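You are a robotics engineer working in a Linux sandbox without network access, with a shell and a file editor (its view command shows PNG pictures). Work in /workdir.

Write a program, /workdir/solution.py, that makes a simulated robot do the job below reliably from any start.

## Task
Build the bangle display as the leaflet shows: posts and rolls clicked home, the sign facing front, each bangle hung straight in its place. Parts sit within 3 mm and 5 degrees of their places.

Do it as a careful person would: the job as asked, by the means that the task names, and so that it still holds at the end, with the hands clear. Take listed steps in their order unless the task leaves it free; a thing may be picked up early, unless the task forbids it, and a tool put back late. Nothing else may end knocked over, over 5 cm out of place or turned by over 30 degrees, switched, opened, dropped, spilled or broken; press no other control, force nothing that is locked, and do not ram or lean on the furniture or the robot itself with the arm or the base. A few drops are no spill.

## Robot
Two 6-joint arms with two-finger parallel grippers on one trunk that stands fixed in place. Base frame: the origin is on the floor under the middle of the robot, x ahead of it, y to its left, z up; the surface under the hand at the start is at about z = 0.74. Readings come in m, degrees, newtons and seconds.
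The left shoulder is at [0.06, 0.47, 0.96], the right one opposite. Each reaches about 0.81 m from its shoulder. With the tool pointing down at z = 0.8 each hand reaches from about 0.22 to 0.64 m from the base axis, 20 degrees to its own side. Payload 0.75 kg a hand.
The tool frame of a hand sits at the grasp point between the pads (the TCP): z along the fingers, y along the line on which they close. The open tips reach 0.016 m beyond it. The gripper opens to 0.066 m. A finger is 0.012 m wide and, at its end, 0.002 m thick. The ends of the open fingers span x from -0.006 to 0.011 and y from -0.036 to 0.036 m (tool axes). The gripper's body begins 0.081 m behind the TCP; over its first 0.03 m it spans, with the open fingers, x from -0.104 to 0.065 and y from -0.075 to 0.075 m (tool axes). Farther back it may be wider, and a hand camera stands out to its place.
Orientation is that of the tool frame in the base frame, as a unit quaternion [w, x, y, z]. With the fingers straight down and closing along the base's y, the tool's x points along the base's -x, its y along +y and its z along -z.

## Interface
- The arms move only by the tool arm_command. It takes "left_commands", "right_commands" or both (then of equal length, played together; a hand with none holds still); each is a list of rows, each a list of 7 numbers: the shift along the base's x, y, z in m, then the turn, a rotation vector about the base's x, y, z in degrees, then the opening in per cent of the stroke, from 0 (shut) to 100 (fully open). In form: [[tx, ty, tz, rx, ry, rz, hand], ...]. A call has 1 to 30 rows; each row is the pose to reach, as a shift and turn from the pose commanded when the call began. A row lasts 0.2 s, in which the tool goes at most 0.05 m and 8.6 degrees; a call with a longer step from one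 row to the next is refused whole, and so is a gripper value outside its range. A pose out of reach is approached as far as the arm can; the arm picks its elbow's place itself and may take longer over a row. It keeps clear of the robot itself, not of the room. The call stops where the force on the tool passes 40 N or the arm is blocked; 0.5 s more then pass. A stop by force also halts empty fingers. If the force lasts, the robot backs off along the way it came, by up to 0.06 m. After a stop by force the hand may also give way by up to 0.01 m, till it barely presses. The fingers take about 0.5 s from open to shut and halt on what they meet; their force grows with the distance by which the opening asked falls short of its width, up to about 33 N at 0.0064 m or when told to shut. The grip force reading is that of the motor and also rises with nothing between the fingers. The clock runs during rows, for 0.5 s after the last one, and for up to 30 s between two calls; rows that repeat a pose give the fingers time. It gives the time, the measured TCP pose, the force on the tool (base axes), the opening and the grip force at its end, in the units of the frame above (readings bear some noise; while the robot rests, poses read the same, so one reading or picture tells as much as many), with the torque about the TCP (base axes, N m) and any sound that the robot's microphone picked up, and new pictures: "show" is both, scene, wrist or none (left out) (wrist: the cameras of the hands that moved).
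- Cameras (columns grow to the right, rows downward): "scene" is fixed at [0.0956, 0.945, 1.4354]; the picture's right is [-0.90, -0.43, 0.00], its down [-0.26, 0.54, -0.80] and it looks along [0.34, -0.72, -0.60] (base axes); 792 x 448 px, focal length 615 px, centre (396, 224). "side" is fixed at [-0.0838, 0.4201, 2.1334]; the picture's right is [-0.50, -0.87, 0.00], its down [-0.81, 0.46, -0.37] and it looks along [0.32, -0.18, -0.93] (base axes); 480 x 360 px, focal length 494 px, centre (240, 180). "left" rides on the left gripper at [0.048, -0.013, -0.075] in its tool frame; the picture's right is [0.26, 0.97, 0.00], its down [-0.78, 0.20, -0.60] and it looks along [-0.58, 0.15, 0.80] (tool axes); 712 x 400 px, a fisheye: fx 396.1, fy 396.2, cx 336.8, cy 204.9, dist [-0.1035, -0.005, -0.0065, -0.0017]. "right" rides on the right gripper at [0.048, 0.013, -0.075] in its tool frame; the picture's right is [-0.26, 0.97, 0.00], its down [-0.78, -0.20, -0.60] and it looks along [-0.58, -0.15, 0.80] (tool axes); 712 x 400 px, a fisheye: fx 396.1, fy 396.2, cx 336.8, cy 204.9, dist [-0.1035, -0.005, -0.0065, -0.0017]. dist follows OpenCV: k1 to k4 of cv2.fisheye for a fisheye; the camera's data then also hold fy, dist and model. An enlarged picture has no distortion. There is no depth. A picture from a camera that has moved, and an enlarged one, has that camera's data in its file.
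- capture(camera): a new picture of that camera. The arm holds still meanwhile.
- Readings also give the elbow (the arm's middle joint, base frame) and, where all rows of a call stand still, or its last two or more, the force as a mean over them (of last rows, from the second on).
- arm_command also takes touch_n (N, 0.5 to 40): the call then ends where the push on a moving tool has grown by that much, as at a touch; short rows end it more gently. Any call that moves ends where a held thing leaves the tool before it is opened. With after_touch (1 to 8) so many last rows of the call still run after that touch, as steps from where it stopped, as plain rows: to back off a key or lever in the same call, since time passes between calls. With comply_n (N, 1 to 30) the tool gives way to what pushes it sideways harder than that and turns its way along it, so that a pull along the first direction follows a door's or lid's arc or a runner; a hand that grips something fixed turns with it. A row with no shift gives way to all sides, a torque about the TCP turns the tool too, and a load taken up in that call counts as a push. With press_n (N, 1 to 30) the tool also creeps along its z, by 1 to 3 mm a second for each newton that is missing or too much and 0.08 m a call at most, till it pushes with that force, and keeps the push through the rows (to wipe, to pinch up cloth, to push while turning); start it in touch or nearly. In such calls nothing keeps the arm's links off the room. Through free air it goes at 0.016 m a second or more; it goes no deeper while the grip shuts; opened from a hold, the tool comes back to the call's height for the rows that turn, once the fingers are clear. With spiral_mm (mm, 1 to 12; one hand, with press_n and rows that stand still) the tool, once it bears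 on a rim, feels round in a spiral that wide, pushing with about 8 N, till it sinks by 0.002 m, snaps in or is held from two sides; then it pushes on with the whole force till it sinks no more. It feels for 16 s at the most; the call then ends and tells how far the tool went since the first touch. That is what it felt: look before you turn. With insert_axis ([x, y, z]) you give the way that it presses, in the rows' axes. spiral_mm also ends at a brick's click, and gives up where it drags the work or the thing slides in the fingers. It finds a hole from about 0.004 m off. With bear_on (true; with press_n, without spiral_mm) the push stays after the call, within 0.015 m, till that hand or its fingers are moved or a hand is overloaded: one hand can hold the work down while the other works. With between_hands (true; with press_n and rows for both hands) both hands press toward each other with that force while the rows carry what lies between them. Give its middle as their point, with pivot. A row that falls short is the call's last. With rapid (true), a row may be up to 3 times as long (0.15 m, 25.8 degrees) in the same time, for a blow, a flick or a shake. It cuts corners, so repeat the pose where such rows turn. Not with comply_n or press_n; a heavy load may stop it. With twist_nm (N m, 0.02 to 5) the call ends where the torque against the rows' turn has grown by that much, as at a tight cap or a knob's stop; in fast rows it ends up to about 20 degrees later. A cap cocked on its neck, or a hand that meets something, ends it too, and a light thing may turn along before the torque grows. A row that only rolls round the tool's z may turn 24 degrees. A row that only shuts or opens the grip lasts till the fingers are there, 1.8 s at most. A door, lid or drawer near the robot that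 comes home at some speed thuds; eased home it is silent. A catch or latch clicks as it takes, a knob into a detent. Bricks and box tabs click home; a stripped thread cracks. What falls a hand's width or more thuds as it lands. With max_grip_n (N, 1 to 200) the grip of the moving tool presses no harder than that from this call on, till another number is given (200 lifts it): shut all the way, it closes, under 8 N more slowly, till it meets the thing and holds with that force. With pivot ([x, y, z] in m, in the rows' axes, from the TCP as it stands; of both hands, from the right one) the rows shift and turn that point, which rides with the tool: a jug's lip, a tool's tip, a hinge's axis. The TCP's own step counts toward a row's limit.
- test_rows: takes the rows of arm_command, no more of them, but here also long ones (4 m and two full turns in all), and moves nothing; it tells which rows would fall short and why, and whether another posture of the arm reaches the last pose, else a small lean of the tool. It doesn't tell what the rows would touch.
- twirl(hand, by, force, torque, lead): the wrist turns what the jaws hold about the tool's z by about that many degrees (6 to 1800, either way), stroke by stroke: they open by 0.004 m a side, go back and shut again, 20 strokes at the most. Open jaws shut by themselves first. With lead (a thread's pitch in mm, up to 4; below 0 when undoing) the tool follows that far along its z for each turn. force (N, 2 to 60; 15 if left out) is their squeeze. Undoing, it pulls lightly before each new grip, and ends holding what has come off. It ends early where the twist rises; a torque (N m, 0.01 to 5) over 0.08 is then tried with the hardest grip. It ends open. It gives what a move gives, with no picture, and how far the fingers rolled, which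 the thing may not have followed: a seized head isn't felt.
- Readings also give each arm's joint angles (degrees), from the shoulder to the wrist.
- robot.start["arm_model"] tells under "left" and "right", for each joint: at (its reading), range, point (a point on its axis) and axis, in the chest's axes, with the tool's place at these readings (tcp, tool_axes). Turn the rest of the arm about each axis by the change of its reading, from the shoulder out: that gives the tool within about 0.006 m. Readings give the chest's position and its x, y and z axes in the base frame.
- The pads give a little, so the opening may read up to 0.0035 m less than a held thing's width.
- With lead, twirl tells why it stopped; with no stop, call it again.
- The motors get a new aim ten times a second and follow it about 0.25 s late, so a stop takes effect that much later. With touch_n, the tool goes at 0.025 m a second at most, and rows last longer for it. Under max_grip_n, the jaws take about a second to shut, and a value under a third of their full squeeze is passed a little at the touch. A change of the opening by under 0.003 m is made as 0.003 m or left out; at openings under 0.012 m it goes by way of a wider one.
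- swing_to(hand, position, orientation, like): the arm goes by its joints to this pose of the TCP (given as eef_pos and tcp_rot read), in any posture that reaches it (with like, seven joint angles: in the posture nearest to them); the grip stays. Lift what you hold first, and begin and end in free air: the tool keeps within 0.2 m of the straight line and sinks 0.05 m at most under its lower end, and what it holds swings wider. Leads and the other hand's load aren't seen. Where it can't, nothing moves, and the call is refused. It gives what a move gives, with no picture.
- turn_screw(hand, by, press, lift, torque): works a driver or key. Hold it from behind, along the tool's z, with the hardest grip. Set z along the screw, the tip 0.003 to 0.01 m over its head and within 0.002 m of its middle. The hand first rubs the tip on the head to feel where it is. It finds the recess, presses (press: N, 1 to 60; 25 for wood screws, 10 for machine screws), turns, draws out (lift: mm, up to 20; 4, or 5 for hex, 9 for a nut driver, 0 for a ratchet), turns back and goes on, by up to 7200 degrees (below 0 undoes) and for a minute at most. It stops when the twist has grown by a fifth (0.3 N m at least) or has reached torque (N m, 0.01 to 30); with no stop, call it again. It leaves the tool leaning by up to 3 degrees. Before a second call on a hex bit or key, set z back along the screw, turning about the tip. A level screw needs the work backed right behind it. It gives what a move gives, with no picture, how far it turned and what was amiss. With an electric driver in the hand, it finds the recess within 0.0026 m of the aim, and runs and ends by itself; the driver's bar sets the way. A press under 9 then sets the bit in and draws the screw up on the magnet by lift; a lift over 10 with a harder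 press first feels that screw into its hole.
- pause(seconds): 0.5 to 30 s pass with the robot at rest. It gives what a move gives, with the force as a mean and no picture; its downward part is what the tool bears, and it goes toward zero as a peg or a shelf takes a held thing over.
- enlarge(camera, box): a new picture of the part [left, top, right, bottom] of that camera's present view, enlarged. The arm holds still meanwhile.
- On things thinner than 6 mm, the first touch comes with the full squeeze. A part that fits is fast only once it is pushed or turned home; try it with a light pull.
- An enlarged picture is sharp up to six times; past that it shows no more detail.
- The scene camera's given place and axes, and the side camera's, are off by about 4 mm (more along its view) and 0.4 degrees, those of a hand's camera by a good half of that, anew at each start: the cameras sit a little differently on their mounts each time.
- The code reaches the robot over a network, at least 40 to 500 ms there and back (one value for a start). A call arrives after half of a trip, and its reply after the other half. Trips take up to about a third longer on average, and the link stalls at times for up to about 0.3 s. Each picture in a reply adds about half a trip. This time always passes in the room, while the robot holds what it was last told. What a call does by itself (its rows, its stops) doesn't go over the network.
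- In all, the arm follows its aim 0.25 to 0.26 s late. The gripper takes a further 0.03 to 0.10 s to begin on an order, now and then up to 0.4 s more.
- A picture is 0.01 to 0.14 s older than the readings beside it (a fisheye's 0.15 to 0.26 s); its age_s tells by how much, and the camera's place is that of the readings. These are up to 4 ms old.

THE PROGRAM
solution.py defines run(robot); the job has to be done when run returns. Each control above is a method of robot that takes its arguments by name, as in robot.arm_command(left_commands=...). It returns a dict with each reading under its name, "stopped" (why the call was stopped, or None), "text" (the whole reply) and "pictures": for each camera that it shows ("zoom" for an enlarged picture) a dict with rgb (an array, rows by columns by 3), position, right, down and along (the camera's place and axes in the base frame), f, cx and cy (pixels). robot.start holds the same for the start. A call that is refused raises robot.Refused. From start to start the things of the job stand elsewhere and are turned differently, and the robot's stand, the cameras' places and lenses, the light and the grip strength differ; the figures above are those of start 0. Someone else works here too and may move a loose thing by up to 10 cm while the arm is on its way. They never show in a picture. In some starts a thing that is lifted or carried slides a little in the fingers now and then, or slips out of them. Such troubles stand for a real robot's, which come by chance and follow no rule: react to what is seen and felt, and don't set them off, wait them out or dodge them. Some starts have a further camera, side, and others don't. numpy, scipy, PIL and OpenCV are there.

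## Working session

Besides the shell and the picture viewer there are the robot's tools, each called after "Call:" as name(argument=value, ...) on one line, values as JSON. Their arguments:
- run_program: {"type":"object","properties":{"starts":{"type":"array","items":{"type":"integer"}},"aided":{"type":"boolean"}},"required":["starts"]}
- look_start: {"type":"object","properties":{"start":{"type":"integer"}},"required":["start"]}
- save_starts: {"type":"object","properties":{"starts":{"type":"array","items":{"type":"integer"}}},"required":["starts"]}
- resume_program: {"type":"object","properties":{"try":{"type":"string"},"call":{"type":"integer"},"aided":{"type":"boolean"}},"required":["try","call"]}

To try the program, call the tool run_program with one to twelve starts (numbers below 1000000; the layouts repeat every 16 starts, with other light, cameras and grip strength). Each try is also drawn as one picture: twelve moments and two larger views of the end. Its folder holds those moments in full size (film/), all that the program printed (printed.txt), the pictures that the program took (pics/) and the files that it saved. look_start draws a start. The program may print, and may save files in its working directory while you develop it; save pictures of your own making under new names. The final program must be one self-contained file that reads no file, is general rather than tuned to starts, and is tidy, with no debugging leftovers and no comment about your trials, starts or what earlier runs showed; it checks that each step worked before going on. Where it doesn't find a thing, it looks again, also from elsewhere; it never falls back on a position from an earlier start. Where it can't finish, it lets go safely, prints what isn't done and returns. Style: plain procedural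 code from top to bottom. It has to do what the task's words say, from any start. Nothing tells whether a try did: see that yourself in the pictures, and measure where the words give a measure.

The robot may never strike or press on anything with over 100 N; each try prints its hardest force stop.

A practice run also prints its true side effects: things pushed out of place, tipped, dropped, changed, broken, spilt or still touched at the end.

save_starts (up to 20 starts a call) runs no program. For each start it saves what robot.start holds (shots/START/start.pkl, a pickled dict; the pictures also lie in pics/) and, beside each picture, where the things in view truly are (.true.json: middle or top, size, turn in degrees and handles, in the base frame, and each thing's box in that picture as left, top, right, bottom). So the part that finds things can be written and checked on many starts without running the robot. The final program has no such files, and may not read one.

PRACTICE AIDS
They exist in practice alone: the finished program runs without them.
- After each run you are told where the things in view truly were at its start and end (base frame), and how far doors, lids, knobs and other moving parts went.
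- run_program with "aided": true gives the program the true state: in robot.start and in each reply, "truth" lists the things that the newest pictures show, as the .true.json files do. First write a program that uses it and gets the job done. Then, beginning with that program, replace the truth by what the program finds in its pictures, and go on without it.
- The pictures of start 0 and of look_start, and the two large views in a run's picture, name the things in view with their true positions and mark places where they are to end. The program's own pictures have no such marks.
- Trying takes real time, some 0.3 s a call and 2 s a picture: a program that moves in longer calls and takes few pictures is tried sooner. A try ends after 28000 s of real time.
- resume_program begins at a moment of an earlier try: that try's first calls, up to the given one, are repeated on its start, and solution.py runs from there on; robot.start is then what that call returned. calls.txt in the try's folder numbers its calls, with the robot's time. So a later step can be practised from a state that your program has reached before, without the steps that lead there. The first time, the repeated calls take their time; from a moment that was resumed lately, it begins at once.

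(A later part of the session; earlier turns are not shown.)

Call:
run_program(starts=[146,148,150,151,152,155,156,157,159,162,167,171], aided=true)

```text
start 146: the program ran to its end; ended at 1536 s after 515 calls; force stops 0; side effects: none; picture: runs/019_start146/film.png
truly, at the start (base frame, m): orange bangle middle [0.389, -0.129, 0.745], turned -79.0 degrees; blue bangle middle [0.407, 0.114, 0.745], turned -147.0 degrees; pink bangle middle [0.389, -0.278, 0.745], turned -94.0 degrees; green bangle middle [0.371, 0.26, 0.745], turned -82.0 degrees; name sign middle [0.41, -0.001, 0.76], turned -89.0 degrees; short post middle [0.515, 0.238, 0.747], turned 171.0 degrees; black roll middle [0.644, 0.196, 0.753], turned -104.0 degrees; tall post middle [0.479, -0.266, 0.748], turned 1.0 degrees; cream roll middle [0.608, -0.193, 0.759], turned -68.0 degrees; marble plinth middle [0.555, 0.0, 0.752], turned -90.0 degrees
truly, at the end (base frame, m): orange bangle middle [0.535, 0.048, 0.849], turned 0.0 degrees; blue bangle middle [0.535, -0.047, 0.849], turned 180.0 degrees; pink bangle middle [0.6, 0.047, 0.924], turned 0.0 degrees; green bangle middle [0.599, -0.047, 0.925], turned 0.0 degrees; name sign middle [0.501, 0.0, 0.77], turned -91.0 degrees; short post middle [0.535, 0.0, 0.8], turned 91.0 degrees; black roll middle [0.535, 0.0, 0.859], turned -90.0 degrees; tall post middle [0.6, 0.0, 0.838], turned 89.0 degrees; cream roll middle [0.6, 0.0, 0.934], turned -91.0 degrees
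The display is built.

start 148: the program ran to its end; ended at 1946 s after 639 calls; force stops 1, the hardest at 40 N; side effects: none; picture: runs/019_start148/film.png
truly, at the start (base frame, m): orange bangle middle [0.356, -0.118, 0.745], turned -97.0 degrees; blue bangle middle [0.306, 0.189, 0.745], turned -103.0 degrees; pink bangle middle [0.346, -0.232, 0.745], turned -150.0 degrees; green bangle middle [0.319, 0.302, 0.745], turned -108.0 degrees; name sign middle [0.34, 0.002, 0.76], turned -97.0 degrees; short post middle [0.408, 0.127, 0.747], turned 178.0 degrees; black roll middle [0.536, 0.238, 0.759], turned -100.0 degrees; tall post middle [0.485, -0.214, 0.748], turned 22.0 degrees; cream roll middle [0.564, -0.181, 0.759], turned -86.0 degrees; marble plinth middle [0.505, 0.05, 0.752], turned -90.0 degrees; leaflet middle [0.701, 0.278, 0.873], turned -93.0 degrees
truly, at the end (base frame, m): orange bangle middle [0.487, 0.098, 0.85], turned 0.0 degrees; blue bangle middle [0.483, 0.002, 0.849], turned 179.0 degrees; pink bangle middle [0.549, 0.096, 0.924], turned 178.0 degrees; green bangle middle [0.551, 0.004, 0.925], turned -1.0 degrees; name sign middle [0.451, 0.051, 0.77], turned -91.0 degrees; short post middle [0.485, 0.051, 0.8], turned 90.0 degrees; black roll middle [0.485, 0.051, 0.859], turned -92.0 degrees; tall post middle [0.55, 0.05, 0.838], turned -90.0 degrees; cream roll middle [0.55, 0.05, 0.934], turned -89.0 degrees; leaflet middle [0.701, 0.278, 0.873], turned -93.0 degrees
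Setback: the right arm was stopped: stopped in row 22 (right hand): the force on the tool passed its limit at 40 N (the readings are from after the stop); the commanded pose is now the measured one.
Setback: the right arm was stopped: stopped in row 17 (right hand): the arm was blocked (hand on something outside); the commanded pose is now the measured one.
Setback: the right arm was stopped: stopped in row 28 (right hand): the arm was blocked (hand on something outside); the commanded pose is now the measured one.
Setback: the pink bangle sits badly.
The display is built.

start 150: the program ran to its end; ended at 1368 s after 469 calls; force stops 0; side effects: none; picture: runs/019_start150/film.png
truly, at the start (base frame, m): orange bangle middle [0.313, -0.138, 0.745], turned -6.0 degrees; blue bangle middle [0.304, 0.172, 0.745], turned -67.0 degrees; pink bangle middle [0.287, -0.27, 0.745], turned -93.0 degrees; green bangle middle [0.354, 0.32, 0.745], turned -145.0 degrees; name sign middle [0.307, 0.006, 0.76], turned 172.0 degrees; short post middle [0.454, 0.184, 0.747], turned 151.0 degrees; black roll middle [0.529, 0.196, 0.759], turned -92.0 degrees; tall post middle [0.456, -0.278, 0.748], turned 18.0 degrees; cream roll middle [0.542, -0.245, 0.759], turned -97.0 degrees; marble plinth middle [0.455, 0.0, 0.752], turned -90.0 degrees
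truly, at the end (base frame, m): orange bangle middle [0.435, 0.046, 0.85], turned 1.0 degrees; blue bangle middle [0.434, -0.048, 0.849], turned -179.0 degrees; pink bangle middle [0.499, 0.046, 0.924], turned -179.0 degrees; green bangle middle [0.501, -0.046, 0.924], turned -180.0 degrees; name sign middle [0.401, 0.0, 0.77], turned -90.0 degrees; short post middle [0.435, -0.001, 0.8], turned 92.0 degrees; black roll middle [0.435, -0.001, 0.859], turned -91.0 degrees; tall post middle [0.5, 0.0, 0.838], turned 89.0 degrees; cream roll middle [0.5, 0.0, 0.934], turned -89.0 degrees
The display is built.

start 151: the program ran to its end; ended at 1443 s after 513 calls; force stops 0; side effects: none; picture: runs/019_start151/film.png
truly, at the start (base frame, m): orange bangle middle [0.416, -0.141, 0.745], turned -114.0 degrees; blue bangle middle [0.379, 0.166, 0.745], turned -118.0 degrees; pink bangle middle [0.415, -0.251, 0.745], turned -175.0 degrees; green bangle middle [0.379, 0.286, 0.745], turned -108.0 degrees; name sign middle [0.378, 0.045, 0.76], turned 137.0 degrees; short post middle [0.478, 0.216, 0.747], turned 176.0 degrees; black roll middle [0.673, 0.172, 0.759], turned -75.0 degrees; tall post middle [0.542, -0.247, 0.748], turned 9.0 degrees; cream roll middle [0.668, -0.234, 0.759], turned -105.0 degrees; marble plinth middle [0.555, 0.0, 0.752], turned -90.0 degrees
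truly, at the end (base frame, m): orange bangle middle [0.535, 0.049, 0.85], turned 0.0 degrees; blue bangle middle [0.535, -0.047, 0.85], turned 179.0 degrees; pink bangle middle [0.599, 0.048, 0.925], turned -1.0 degrees; green bangle middle [0.6, -0.048, 0.924], turned -1.0 degrees; name sign middle [0.501, 0.001, 0.77], turned -90.0 degrees; short post middle [0.535, 0.001, 0.8], turned 90.0 degrees; black roll middle [0.535, 0.001, 0.859], turned -90.0 degrees; tall post middle [0.6, 0.0, 0.838], turned 89.0 degrees; cream roll middle [0.6, 0.0, 0.934], turned -89.0 degrees
The display is built.

start 152: the program ran to its end; ended at 1345 s after 452 calls; force stops 0; side effects: none; picture: runs/019_start152/film.png
truly, at the start (base frame, m): orange bangle middle [0.397, -0.23, 0.745], turned -86.0 degrees; blue bangle middle [0.333, 0.158, 0.745], turned -88.0 degrees; pink bangle middle [0.282, -0.171, 0.745], turned -116.0 degrees; green bangle middle [0.374, 0.328, 0.745], turned 176.0 degrees; name sign middle [0.322, 0.077, 0.76], turned -28.0 degrees; short post middle [0.408, 0.217, 0.747], turned -178.0 degrees; black roll middle [0.504, 0.25, 0.753], turned -115.0 degrees; tall post middle [0.511, -0.222, 0.748], turned -8.0 degrees; cream roll middle [0.583, -0.186, 0.759], turned -93.0 degrees; marble plinth middle [0.455, 0.0, 0.752], turned -90.0 degrees; leaflet middle [0.719, 0.173, 0.873], turned -87.0 degrees
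truly, at the end (base frame, m): orange bangle middle [0.434, 0.049, 0.849], turned 0.0 degrees; blue bangle middle [0.436, -0.047, 0.849], turned 180.0 degrees; pink bangle middle [0.498, 0.048, 0.924], turned -6.0 degrees; green bangle middle [0.501, -0.047, 0.924], turned 180.0 degrees; name sign middle [0.401, 0.0, 0.77], turned -90.0 degrees; short post middle [0.435, 0.0, 0.8], turned 91.0 degrees; black roll middle [0.435, 0.0, 0.859], turned 91.0 degrees; tall post middle [0.5, 0.0, 0.838], turned 89.0 degrees; cream roll middle [0.5, 0.0, 0.934], turned -89.0 degrees
The display is built.

start 155: the program ran to its end; ended at 1595 s after 528 calls; force stops 0; side effects: none; picture: runs/019_start155/film.png
truly, at the start (base frame, m): orange bangle middle [0.429, -0.092, 0.745], turned 60.0 degrees; blue bangle middle [0.43, 0.182, 0.745], turned -93.0 degrees; pink bangle middle [0.438, -0.24, 0.745], turned -92.0 degrees; green bangle middle [0.482, 0.401, 0.745], turned 156.0 degrees; name sign middle [0.444, 0.083, 0.76], turned -75.0 degrees; short post middle [0.537, 0.207, 0.747], turned 165.0 degrees; black roll middle [0.712, 0.241, 0.759], turned -104.0 degrees; tall post middle [0.523, -0.196, 0.748], turned -6.0 degrees; cream roll middle [0.685, -0.151, 0.759], turned -96.0 degrees; marble plinth middle [0.605, 0.05, 0.752], turned -90.0 degrees
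truly, at the end (base frame, m): orange bangle middle [0.584, 0.097, 0.85], turned -1.0 degrees; blue bangle middle [0.585, 0.003, 0.85], turned 0.0 degrees; pink bangle middle [0.65, 0.098, 0.925], turned 0.0 degrees; green bangle middle [0.649, 0.002, 0.924], turned 179.0 degrees; name sign middle [0.551, 0.051, 0.77], turned -90.0 degrees; short post middle [0.585, 0.051, 0.8], turned 91.0 degrees; black roll middle [0.585, 0.051, 0.859], turned -90.0 degrees; tall post middle [0.65, 0.051, 0.838], turned -89.0 degrees; cream roll middle [0.65, 0.051, 0.934], turned -90.0 degrees
The display is built.

start 156: the program ran to its end; ended at 1407 s after 551 calls; force stops 0; side effects: display sign on the floor; picture: runs/019_start156/film.png
truly, at the start (base frame, m): orange bangle middle [0.4, -0.119, 0.745], turned -91.0 degrees; blue bangle middle [0.432, 0.201, 0.745], turned -71.0 degrees; pink bangle middle [0.437, -0.234, 0.745], turned -69.0 degrees; green bangle middle [0.549, 0.4, 0.745], turned 36.0 degrees; name sign middle [0.406, 0.004, 0.76], turned 54.0 degrees; short post middle [0.566, 0.267, 0.747], turned -150.0 degrees; black roll middle [0.676, 0.301, 0.759], turned -94.0 degrees; tall post middle [0.529, -0.204, 0.748], turned 8.0 degrees; cream roll middle [0.633, -0.194, 0.759], turned -122.0 degrees; marble plinth middle [0.605, 0.05, 0.752], turned -90.0 degrees
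truly, at the end (base frame, m): orange bangle middle [0.4, -0.119, 0.745], turned -91.0 degrees; blue bangle middle [0.432, 0.201, 0.745], turned -71.0 degrees; pink bangle middle [0.437, -0.234, 0.745], turned -69.0 degrees; green bangle middle [0.549, 0.4, 0.745], turned 36.0 degrees; name sign middle [0.296, -0.041, 0.006], turned -84.0 degrees; short post middle [0.566, 0.267, 0.747], turned -150.0 degrees; black roll middle [0.676, 0.301, 0.759], turned -94.0 degrees; tall post middle [0.529, -0.204, 0.748], turned 8.0 degrees; cream roll middle [0.633, -0.194, 0.759], turned -122.0 degrees
Setback: the sign is not to be found.
Setback: the sign is not to be found.
Setback: the sign is not to be found.
Setback: the sign is not to be found.
Setback: the sign is not to be found.
Setback: the sign is not to be found.
Setback: the sign is not to be found.
Setback: the sign is not to be found.
Setback: the sign is not to be found.
Setback: the sign is not to be found.
Not done: sign, short post, tall post, black roll, cream roll, blue bangle, orange bangle, green bangle, pink bangle.

start 157: the program ran to its end; ended at 1580 s after 499 calls; force stops 0; side effects: none; picture: runs/019_start157/film.png
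truly, at the start (base frame, m): orange bangle middle [0.367, -0.129, 0.745], turned -96.0 degrees; blue bangle middle [0.308, 0.198, 0.745], turned -104.0 degrees; pink bangle middle [0.309, -0.25, 0.745], turned -68.0 degrees; green bangle middle [0.42, 0.404, 0.745], turned -110.0 degrees; name sign middle [0.321, 0.088, 0.76], turned 151.0 degrees; short post middle [0.436, 0.248, 0.747], turned 169.0 degrees; black roll middle [0.521, 0.253, 0.753], turned 110.0 degrees; tall post middle [0.482, -0.217, 0.748], turned 4.0 degrees; cream roll middle [0.634, -0.11, 0.759], turned -109.0 degrees; marble plinth middle [0.505, 0.05, 0.752], turned -90.0 degrees
truly, at the end (base frame, m): orange bangle middle [0.485, 0.097, 0.85], turned 0.0 degrees; blue bangle middle [0.486, 0.003, 0.85], turned -180.0 degrees; pink bangle middle [0.55, 0.097, 0.925], turned 0.0 degrees; green bangle middle [0.552, 0.003, 0.924], turned -179.0 degrees; name sign middle [0.452, 0.05, 0.77], turned -90.0 degrees; short post middle [0.486, 0.05, 0.8], turned 91.0 degrees; black roll middle [0.486, 0.05, 0.859], turned 90.0 degrees; tall post middle [0.551, 0.05, 0.838], turned -89.0 degrees; cream roll middle [0.551, 0.05, 0.934], turned -89.0 degrees
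The display is built.

start 159: the program ran to its end; ended at 1370 s after 475 calls; force stops 0; side effects: none; picture: runs/019_start159/film.png
truly, at the start (base frame, m): orange bangle middle [0.272, -0.083, 0.745], turned -100.0 degrees; blue bangle middle [0.312, 0.126, 0.745], turned -107.0 degrees; pink bangle middle [0.278, -0.249, 0.745], turned 154.0 degrees; green bangle middle [0.372, 0.413, 0.745], turned -37.0 degrees; name sign middle [0.262, 0.019, 0.76], turned -93.0 degrees; short post middle [0.378, 0.242, 0.747], turned -148.0 degrees; black roll middle [0.568, 0.243, 0.759], turned -112.0 degrees; tall post middle [0.395, -0.183, 0.748], turned 6.0 degrees; cream roll middle [0.459, -0.172, 0.759], turned -94.0 degrees; marble plinth middle [0.455, 0.05, 0.752], turned -90.0 degrees
truly, at the end (base frame, m): orange bangle middle [0.435, 0.097, 0.849], turned 1.0 degrees; blue bangle middle [0.435, 0.004, 0.849], turned -180.0 degrees; pink bangle middle [0.498, 0.096, 0.925], turned 180.0 degrees; green bangle middle [0.501, 0.005, 0.924], turned -179.0 degrees; name sign middle [0.401, 0.05, 0.77], turned -90.0 degrees; short post middle [0.435, 0.05, 0.8], turned 91.0 degrees; black roll middle [0.435, 0.05, 0.859], turned -91.0 degrees; tall post middle [0.5, 0.05, 0.838], turned -90.0 degrees; cream roll middle [0.5, 0.05, 0.934], turned -88.0 degrees
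The display is built.

start 162: the program ran to its end; ended at 1657 s after 574 calls; force stops 0; side effects: none; picture: runs/019_start162/film.png
truly, at the start (base frame, m): orange bangle middle [0.389, -0.129, 0.745], turned -79.0 degrees; blue bangle middle [0.407, 0.114, 0.745], turned -147.0 degrees; pink bangle middle [0.389, -0.278, 0.745], turned -94.0 degrees; green bangle middle [0.371, 0.26, 0.745], turned -82.0 degrees; name sign middle [0.41, -0.001, 0.76], turned -89.0 degrees; short post middle [0.515, 0.238, 0.747], turned 171.0 degrees; black roll middle [0.644, 0.195, 0.753], turned -104.0 degrees; tall post middle [0.479, -0.266, 0.748], turned 1.0 degrees; cream roll middle [0.608, -0.194, 0.759], turned -68.0 degrees; marble plinth middle [0.555, 0.0, 0.752], turned -90.0 degrees
truly, at the end (base frame, m): orange bangle middle [0.535, 0.048, 0.849], turned -1.0 degrees; blue bangle middle [0.536, -0.046, 0.85], turned 179.0 degrees; pink bangle middle [0.601, 0.048, 0.925], turned -180.0 degrees; green bangle middle [0.6, -0.046, 0.924], turned 0.0 degrees; name sign middle [0.502, 0.0, 0.77], turned -91.0 degrees; short post middle [0.536, 0.0, 0.8], turned 90.0 degrees; black roll middle [0.536, 0.0, 0.859], turned 90.0 degrees; tall post middle [0.601, 0.0, 0.838], turned 89.0 degrees; cream roll middle [0.601, 0.0, 0.934], turned -91.0 degrees
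Setback: the tall post does not go in.
The display is built.

start 167: the program ran to its end; ended at 1521 s after 532 calls; force stops 0; side effects: none; picture: runs/019_start167/film.png
truly, at the start (base frame, m): orange bangle middle [0.416, -0.141, 0.745], turned -114.0 degrees; blue bangle middle [0.379, 0.166, 0.745], turned -118.0 degrees; pink bangle middle [0.415, -0.251, 0.745], turned -175.0 degrees; green bangle middle [0.379, 0.286, 0.745], turned -108.0 degrees; name sign middle [0.378, 0.045, 0.76], turned 137.0 degrees; short post middle [0.478, 0.216, 0.747], turned 176.0 degrees; black roll middle [0.673, 0.172, 0.759], turned -75.0 degrees; tall post middle [0.542, -0.246, 0.748], turned 9.0 degrees; cream roll middle [0.668, -0.233, 0.759], turned -105.0 degrees; marble plinth middle [0.555, 0.0, 0.752], turned -90.0 degrees
truly, at the end (base frame, m): orange bangle middle [0.535, 0.048, 0.849], turned 0.0 degrees; blue bangle middle [0.535, -0.046, 0.849], turned 180.0 degrees; pink bangle middle [0.599, 0.047, 0.925], turned 1.0 degrees; green bangle middle [0.6, -0.047, 0.924], turned 180.0 degrees; name sign middle [0.501, 0.001, 0.77], turned -90.0 degrees; short post middle [0.535, 0.001, 0.8], turned 90.0 degrees; black roll middle [0.535, 0.001, 0.859], turned -90.0 degrees; tall post middle [0.6, 0.0, 0.838], turned 89.0 degrees; cream roll middle [0.6, 0.0, 0.934], turned -90.0 degrees
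The display is built.

start 171: the program ran to its end; ended at 1722 s after 552 calls; force stops 0; side effects: none; picture: runs/019_start171/film.png
truly, at the start (base frame, m): orange bangle middle [0.429, -0.092, 0.745], turned 60.0 degrees; blue bangle middle [0.43, 0.182, 0.745], turned -93.0 degrees; pink bangle middle [0.438, -0.24, 0.745], turned -92.0 degrees; green bangle middle [0.482, 0.401, 0.745], turned 156.0 degrees; name sign middle [0.444, 0.083, 0.76], turned -75.0 degrees; short post middle [0.537, 0.207, 0.747], turned 165.0 degrees; black roll middle [0.712, 0.241, 0.759], turned -104.0 degrees; tall post middle [0.523, -0.196, 0.748], turned -6.0 degrees; cream roll middle [0.684, -0.151, 0.759], turned -96.0 degrees; marble plinth middle [0.605, 0.05, 0.752], turned -90.0 degrees
truly, at the end (base frame, m): orange bangle middle [0.585, 0.098, 0.849], turned 179.0 degrees; blue bangle middle [0.586, 0.004, 0.849], turned 0.0 degrees; pink bangle middle [0.65, 0.097, 0.924], turned 0.0 degrees; green bangle middle [0.651, 0.002, 0.925], turned -1.0 degrees; name sign middle [0.552, 0.051, 0.77], turned -90.0 degrees; short post middle [0.585, 0.05, 0.8], turned 91.0 degrees; black roll middle [0.585, 0.05, 0.859], turned -89.0 degrees; tall post middle [0.65, 0.05, 0.838], turned -90.0 degrees; cream roll middle [0.65, 0.05, 0.934], turned -89.0 degrees
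Setback: the cream roll slipped out.
The display is built.
```

```bash
cd /workdir && dev/lg 019_start156 20 60 "anchor|swing|go off|found" | head -30; echo; grep -n "SETBACK" -B14 runs/019_start148/log.txt | grep -v -E "refine|anchor|found" | sed 's/  */ /g; s/\[ /[/g; s/ \]/]/g' | cut -d- -f2- | cut -c1-150 | head -60
```

```text
 21 left [-0.1 -0.35 -0.12 0.31 -0.95 -0.11] [-3.14 2.05 3.04]mm [-0.03 -0.03 -0.02]deg
 21 right [-0.45 0.13 0.06 1.23 2.17 1.08] [5.63 1.4 2.83]mm [0.03 0.05 -0.07]deg
 21 build_in sign t=51
 21 locate sign t=51
 23 located sign [405. 5. 760.] err [-1. 1. 0.] z [0. -0.01 1.] o023_001
 23 pick sign t=60
 23 choice right z [0.14 0.21 -0.97] y [-0.8 0.6 0.01] at [0. -2. 40.] [55. 43. 71. -1. 49. -0.]
 25 refine sign 1 0.89 [2.61 -1.99 -1.6]mm [-2.46 -3.33 0.59]deg o025_002
 28 ease 2 [0.24 0.55 0.38]mm [0.09 -0.25 0.32]deg trim [0. 0. 0. 0. 0. 0.]
 29 grip right 0 -> 10.9 33.1
 30 put sign t=75
 30 set_down sign t=75
 35 ease 3 [-0.09 -1.47 0.36]mm [-0.1 0.03 -0.05]deg trim [-0.07 -0.15 -0.18 -0.01 0.19 0.06]
 35 let_go right t=91
 36 >> arm_command ['heard: thud, thud']
 36 grip right 27 -> 26.7 0.1
 37 locate sign t=96
 43 refine sign 2 0.00 [-2.75 0.2 -1.32]mm [1.46 0.73 -2.37]deg o043_003
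 47 refine sign 3 0.00 [-1.63 -1.21 -2.86]mm [-0.66 2.36 -4.08]deg o047_004
 51 refine sign 3 0.00 [-2.57 0.78 -1.66]mm [1.99 1.92 -1.85]deg o051_005
 54 refine sign 3 0.00 [0.62 -0.38 1.31]mm [-0.67 0.03 -0.66]deg o054_006
 55 free_hands t=137
 59 survey t=154

227 bear 8 2 part-seat [0.37 0.35 0.69]mm [1.06 -1.32 -1.09]deg F[0.8 -1.9 13.3] w24.6
228 bear 10 2 part-seat [0.43 0.82 0.52]mm [1.55 -1.76 -1.39]deg F[0.5 -2.2 13.3] w24.6
229 bear 12 2 part-seat [0.67 1. 0.36]mm [1.96 -2.3 -1.82]deg F[-0.8 -2.8 15.5] w24.6
230 >> arm_command ['heard: snap']
230 bear 14 2 part-seat [1.02 1.6 -0.42]mm [2.58 -2.8 -2.27]deg F[3.9 -7.2 17.9] w24.6
231 bear 0.0 3 part-seat [0.72 -0.11 -0.13]mm [0.37 -1.31 -1.31]deg F[1.3 0.3 0.8] w24.6
231 let_go left t=690
232 grip left 41 -> 40.6 0.0
238 observed black roll [0.23 0.02 0.11]mm [0.06 -0.35 -1.64]deg truth ([0.485, 0.051, 0.859], -92.0, 0)
238 build_in cream roll t=711
238 locate cream roll t=711
245 >> arm_command stopped in row 22 (right hand): the force on the tool passed its limit at 40 N (the readings are from after th []
154:245 SETBACK the right arm was stopped: stopped in row 22 (right hand): the force on the tool passed its limit at 40 N (the readings are from after
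245 free_hands t=733
247 swing left
250 swing right
250 survey t=749
267 build_in cream roll t=788
267 locate cream roll t=788
270 >> arm_command stopped in row 17 (right hand): the arm was blocked (hand on something outside); the commanded pose is now the []
163:270 SETBACK the right arm was stopped: stopped in row 17 (right hand): the arm was blocked (hand on something outside); the commanded pose is now 
270 free_hands t=800
272 swing right
272 survey t=808
274 swing left
290 build_in cream roll t=846
290 locate cream roll t=846
294 >> arm_command stopped in row 28 (right hand): the arm was blocked (hand on something outside); the commanded pose is now the []
172:294 SETBACK the right arm was stopped: stopped in row 28 (right hand): the arm was blocked (hand on something outside); the commanded pose is now 
-
517 ease 1 [0.43 0.31 0.2]mm [-0.13 -0.07 -0.01]deg trim [0. 0. 0. 0. 0. 0.]
521 observed pink bangle [-3.44 51.17 9.88]mm [1.36 -0.16 -11.95]deg truth ([0.546, 0.148, 0.934], 172.0, 91)
522 ease 1 [0.45 1.21 0.4]mm [-0.01 -0.1 0.29]deg trim [0. 0. 0. 0. 0. 0.]
527 observed pink bangle [1.15 57.56 12.14]mm [-0.19 -0.37 -0.4]deg truth ([0.551, 0.154, 0.936], 178.0, 90)
531 ease 2 [0.73 -0.31 -0.27]mm [0.18 0.12 -0.01]deg trim [-0.03 0.03 0.13 0.23 0.16 -0.05]
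535 observed pink bangle [1.06 -1.76 6.44]mm [0.02 -0.01 -0.47]deg truth ([0.55, 0.095, 0.931], 179.0, 90)
538 ease 3 [-0.58 -1.83 0.38]mm [-0.29 -0.12 -0.11]deg trim [-0.18 0.05 0. -0.06 0.07 -0.06]
538 let_go left t=1621
539 grip left 24 -> 24.4 0.0
547 observed pink bangle [-0.17 -2.28 0.63]mm [0.03 -0. 0.12]deg truth ([0.549, 0.095, 0.925], 180.0, 90)
303:547 SETBACK the pink bangle sits badly
```

View /workdir/runs/019_start156/film.png

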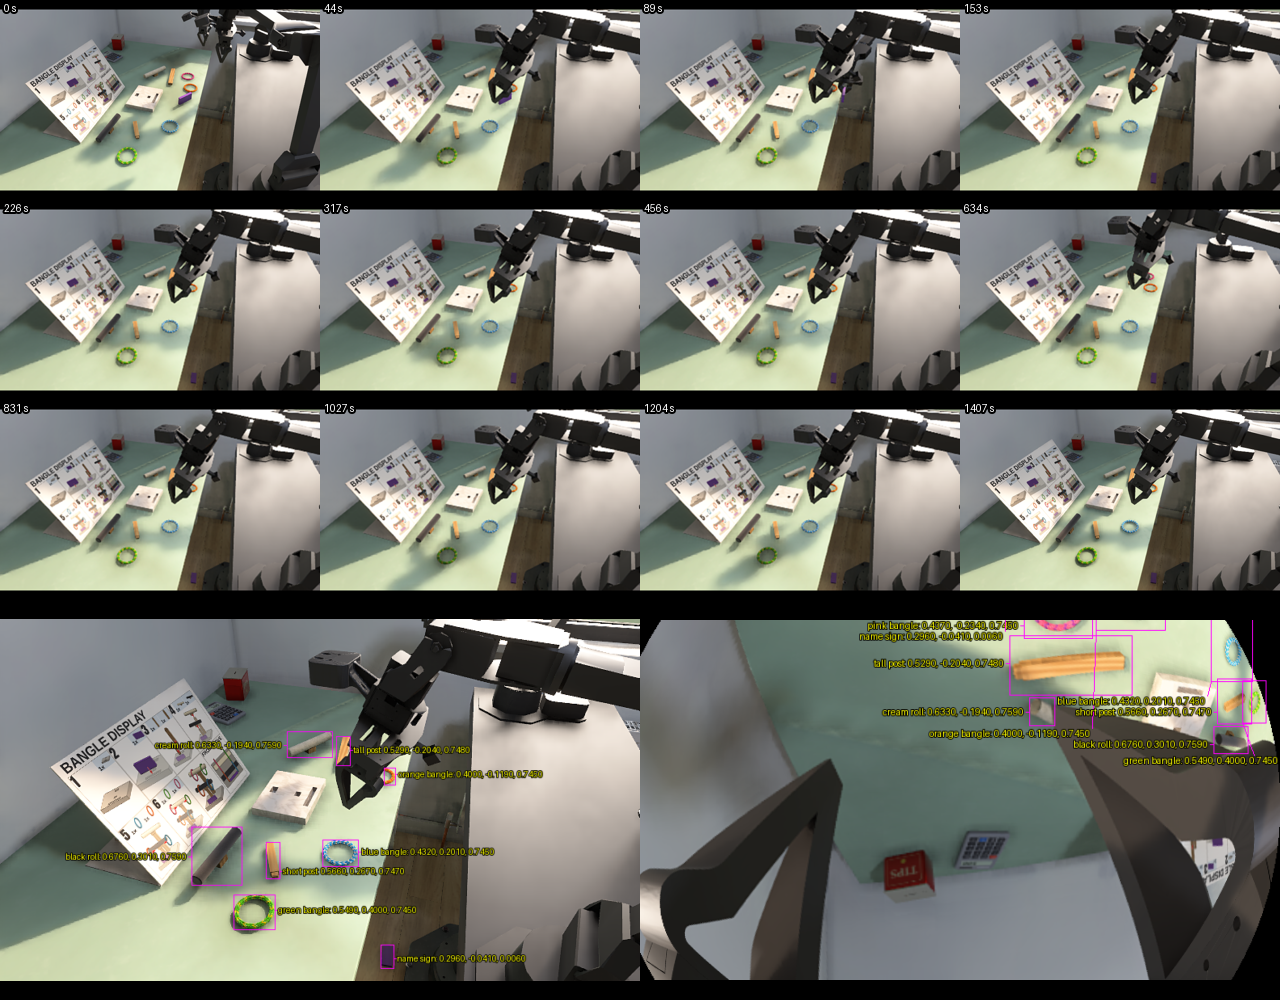

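```bash
cd /workdir && ls && wc -l src/*.py && cat src/a_head.py src/b_shapes.py
```

```text
dev
pics
runs
shots
solution.py
src
start0
  103 src/a_head.py
  146 src/b_shapes.py
  220 src/c_arm.py
  260 src/d_vision.py
  415 src/e_plan.py
  526 src/f_find.py
  359 src/g_job.py
 2029 total
"""Builds the bangle display: sign, posts, rolls, then the four bangles."""
import cv2
import numpy as np
from scipy.spatial import ConvexHull
from scipy.spatial.transform import Rotation

# ---------------------------------------------------------------- poses

X, Y, Z = np.eye(3)
MM, DEG = 0.001, np.pi / 180
RANDOM = np.random.default_rng(0)


class Setback(Exception):
    """A step did not come off as planned."""


def pose(R=np.eye(3), p=(0, 0, 0)):
    T = np.zeros(np.broadcast_shapes(np.shape(R)[:-2], np.shape(p)[:-1]) + (4, 4))
    T[..., :3, :3], T[..., :3, 3], T[..., 3, 3] = R, p, 1
    return T


def shift(*p):
    return pose(p=p)


def turn(vector):
    return Rotation.from_rotvec(vector).as_matrix()


def about(axis, angle):
    """Turns about x, y or z (0, 1 or 2) by one angle or many."""
    R, i, j = np.zeros(np.shape(angle) + (3, 3)), (axis + 1) % 3, (axis + 2) % 3
    R[..., axis, axis], R[..., i, i], R[..., j, i] = 1, np.cos(angle), np.sin(angle)
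    R[..., j, j], R[..., i, j] = R[..., i, i], -R[..., j, i]
    return R


def random_turns(count):
    return Rotation.from_quat(RANDOM.normal(size=(count, 4))).as_matrix()


def turn_of(R):
    return Rotation.from_matrix(R[:3, :3]).as_rotvec()


def inverse(T):
    R = np.swapaxes(T[..., :3, :3], -1, -2)
    return pose(R, -(R @ T[..., :3, 3:])[..., 0])


def carry(T, points):
    """The points as placed by one pose, or by each of many."""
    return np.asarray(points) @ np.swapaxes(T[..., :3, :3], -1, -2) + (T[:3, 3] if T.ndim == 2 else T[..., None, :3, 3])


def unit(v):
    return v / (np.linalg.norm(v, axis=-1, keepdims=True) + 1e-12)


def axes(y, z):
    z = unit(np.asarray(z, float))
    x = unit(np.cross(y, z))
    return np.stack([x, np.cross(z, x), z], -1)


def moved(T, offset):
    return pose(T[..., :3, :3], T[..., :3, 3] + offset)


def twisted(T, twist, pivot):
    """T shifted by twist[:3] and turned by twist[3:] about the pivot, all in base axes."""
    R = turn(twist[3:])
    return pose(R @ T[:3, :3], pivot + twist[:3] + R @ (T[:3, 3] - pivot))


def twist_between(A, B, pivot=None):
    pivot = A[:3, 3] if pivot is None else pivot
    D = B @ inverse(A)
    return np.r_[carry(D, pivot) - pivot, turn_of(D)]


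def apart(A, B):
    twist = twist_between(A, B)
    return np.linalg.norm(twist[:3]), np.linalg.norm(twist[3:])


def between(A, B, share):
    return twisted(A, twist_between(A, B) * share, A[:3, 3])


def spread(metres, radians):
    return np.diag(np.r_[np.ones(3) * metres, np.ones(3) * radians] ** 2)


def score(entry):
    return entry[0]


def ramp(value, low, high):
    return np.clip((value - low) / (high - low), 0, 1)

# ---------------------------------------------------------------- shapes (given in mm)

TABLE = 0.74
RING, TUBE, ROLL = 0.034, 0.0048, 0.013


def solid(corners, colour):
    """A convex solid: its edges, the two faces at each edge, all its face planes and its box."""
    corners = np.asarray(corners, float) * MM
    hull = ConvexHull(corners)
    planes = hull.equations
    edges = np.array([(face[k - 1], face[k - 2], i, j)
                      for i, (face, beside) in enumerate(zip(hull.simplices, hull.neighbors))
                      for k, j in enumerate(beside) if j > i and planes[i, :3] @ planes[j, :3] < 0.99999])
    return dict(kind="solid", colour=colour, a=corners[edges[:, 0]], b=corners[edges[:, 1]],
                one=planes[edges[:, 2]], other=planes[edges[:, 3]], planes=np.unique(planes.round(7), axis=0),
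                centre=(corners.max(0) + corners.min(0)) / 2, half=np.ptp(corners, axis=0) / 2)


def slab(levels, colour="black"):
    """Levels: height, from x, to x, from y, to y."""
    return solid([(x, y, z) for z, x0, x1, y0, y1 in levels for x in (x0, x1) for y in (y0, y1)], colour)


def block(levels, colour="black"):
    """Levels: height, size along x, size along y."""
    return slab([(z, -a / 2, a / 2, -b / 2, b / 2) for z, a, b in levels], colour)


def box(x0, x1, y0, y1, z0, z1):
    return slab([(z0, x0, x1, y0, y1), (z1, x0, x1, y0, y1)])


def hole(x, a, b, z, facing=1):
    rim = np.array([(x - a / 2, -b / 2, z), (x + a / 2, -b / 2, z), (x + a / 2, b / 2, z), (x - a / 2, b / 2, z)]) * MM
    return dict(kind="hole", a=rim, b=np.roll(rim, -1, 0), facing=facing)


def post(a, b, length):
    return [block([(0, a - 3, b - 3), (2, a, b), (length - 10, a, b)], "wood"),
            block([(length - 10, a - 5, b - 4), (length - 2, a - 5, b - 4), (length, a - 8, b - 7)], "wood")]


def roll(colour, a, b):
    around = np.arange(24) * 15 * DEG
    sections = (-80, 11), (-78, 13), (78, 13), (80, 11)
    bar = [(r * np.cos(t), y, 25 + r * np.sin(t)) for y, r in sections for t in around]
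    return [solid(bar, colour), block([(0, 23.5, 29.7), (14, 23.5, 29.7)], "wood"), hole(0, a - 4.4, b - 3.4, 0, -1)]


def bangle(colour):
    return [dict(kind="ring", colour=colour, middle=about(1, np.arange(48) * 7.5 * DEG) @ X * RING,
                 centre=np.zeros(3), half=np.array([RING, 0, RING]) + TUBE)]


def beads_in(shapes, extra=0.0):
    """Balls (x, y, z, radius) that fill the shapes."""
    beads = []
    for shape in shapes:
        if shape["kind"] == "ring":
            beads += [(*p, TUBE + extra) for p in shape["middle"][::2]]
        elif shape["kind"] == "solid":
            radius = shape["half"].min()
            rows = [np.linspace(c - h + radius, c + h - radius, int(np.ceil((h - radius) / radius * 1.3 - 0.1)) + 1)
                    for c, h in zip(shape["centre"], shape["half"])]
            beads += [(x, y, z, radius + extra) for x in rows[0] for y in rows[1] for z in rows[2]]
    return np.array(beads)


def finger_beads(side):
    beads = []
    for z in (14.8, 12, 8.5, 4, -2, -9, -17, -27, -38, -50, -64):
        x0, x1, y0, y1 = (np.interp(-z, -FINGER[:, 0], FINGER[:, k]) for k in range(1, 5))
        radius = (y1 - y0) / 2
        beads += [(x, side * (y0 + radius), z, radius) for x in np.linspace(x0 + radius, x1 - radius, 3)]
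    return np.array(beads) * MM


def distance(shape, points):
    if shape["kind"] == "ring":
        return np.hypot(np.hypot(points[:, 0], points[:, 2]) - RING, points[:, 1]) - TUBE
    beyond = abs(points - shape["centre"]) - shape["half"]
    return np.maximum(np.linalg.norm(beyond.clip(0), axis=1) + beyond.max(1).clip(max=0),
                      (points @ shape["planes"][:, :3].T + shape["planes"][:, 3]).max(1))


def clearance(centres, radii, things, enough=0.03):
    """For each set of beads, how far it stays off the things, which are pairs of shapes and pose."""
    least = np.full(len(centres), enough)
    middles = centres.mean(1)
    spans = (np.linalg.norm(centres - middles[:, None], axis=2) + radii).max(1, initial=0) + enough
    for shapes, T in things:
        back = inverse(T)
        for shape in shapes:
            if shape["kind"] == "hole":
                continue
            sets = np.flatnonzero((abs(carry(back, middles) - shape["centre"]) - shape["half"]).max(1) < spans)
            if len(sets):
                local = carry(back, centres[sets])
                i, j = np.nonzero((abs(local - shape["centre"]) - shape["half"]).max(2) < radii + enough)
                np.minimum.at(least, sets[i], distance(shape, local[i, j]) - radii[j])
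    return least


# Parts are given as they stand in the display: x to the back, y to the left, z up.
SHAPES = {
    "plinth": [block([(0, 140, 170), (24, 140, 170)], "marble"),
               hole(-54, 12.8, 81, 24), hole(-20, 14.6, 18.7, 24), hole(45, 16.6, 24.7, 24)],
    "leaflet": [slab([(0, -96.5, 96.5, -210, 210), (265, 38, 41, -210, 210)], "marble")],
    "sign": [block([(0, 12, 80), (40, 12, 80)], "purple")],
    "tall post": post(16, 24, 175),
    "short post": post(14, 18, 100),
    "black roll": roll("black", 14, 18),
    "cream roll": roll("cream", 16, 24),
    **{colour + " bangle": bangle(colour) for colour in ("blue", "orange", "green", "pink")},
}
BEADS = {name: beads_in(shapes) for name, shapes in SHAPES.items()}

# The leaflet's steps in order: each part, what carries it, and its seat on that.
HANG = 0.025 + ROLL + TUBE - RING
STEPS = {
    "sign": ("plinth", (-0.054, 0, 0.010)),
    "short post": ("plinth", (-0.020, 0, 0.010)),
    "tall post": ("plinth", (0.045, 0, 0.010)),
    "black roll": ("short post", (0, 0, 0.090)),
    "cream roll": ("tall post", (0, 0, 0.165)),
    "blue bangle": ("black roll", (0, -0.047, HANG)),
    "orange bangle": ("black roll", (0, 0.047, HANG)),
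    "green bangle": ("cream roll", (0, -0.047, HANG)),
    "pink bangle": ("cream roll", (0, 0.047, HANG)),
}
FITS = ["short post", "tall post", "black roll", "cream roll"]    # the parts that snap home

# The robot: a shut finger as slab levels, the rest of the hand, the arm's links and its stand.
FINGER = np.array([(15.2, -1.25, 8.6, -0.1, 1.9), (-35, -18.6, 18.8, 4.5, 23.2), (-48, -25, 30, 5.5, 26),
                   (-62, -20, 24, 7, 26), (-74, -18, 21, 7, 26)])
FINGERS = {side: [slab(levels * [1, 1, 1, side, side]) for levels in (FINGER[:2], FINGER[1:])] for side in (-1, 1)}
BODY = [box(-30, 30, -77, 77, -106, -74), box(-110, -38, -27, 27, -143, -93), box(28, 68, -27, 27, -104, -68),
        box(-40, 40, -40, 40, -228, -104)]
LINK = [box(-35, 35, -35, 35, -30, 320)]
STAND = [box(-200, 185, -700, 700, 600, 835), box(-20, 140, 390, 550, 835, 1000), box(-20, 140, -550, -390, 835, 1000)]
CLUTTER = [box(330, 700, -700, 0, 0, 150)]    # the far corner, from the plinth, where other things are kept
BODY_BEADS = beads_in(BODY, 0.007)
FINGER_BEADS = np.r_[finger_beads(-1), finger_beads(1)]
```

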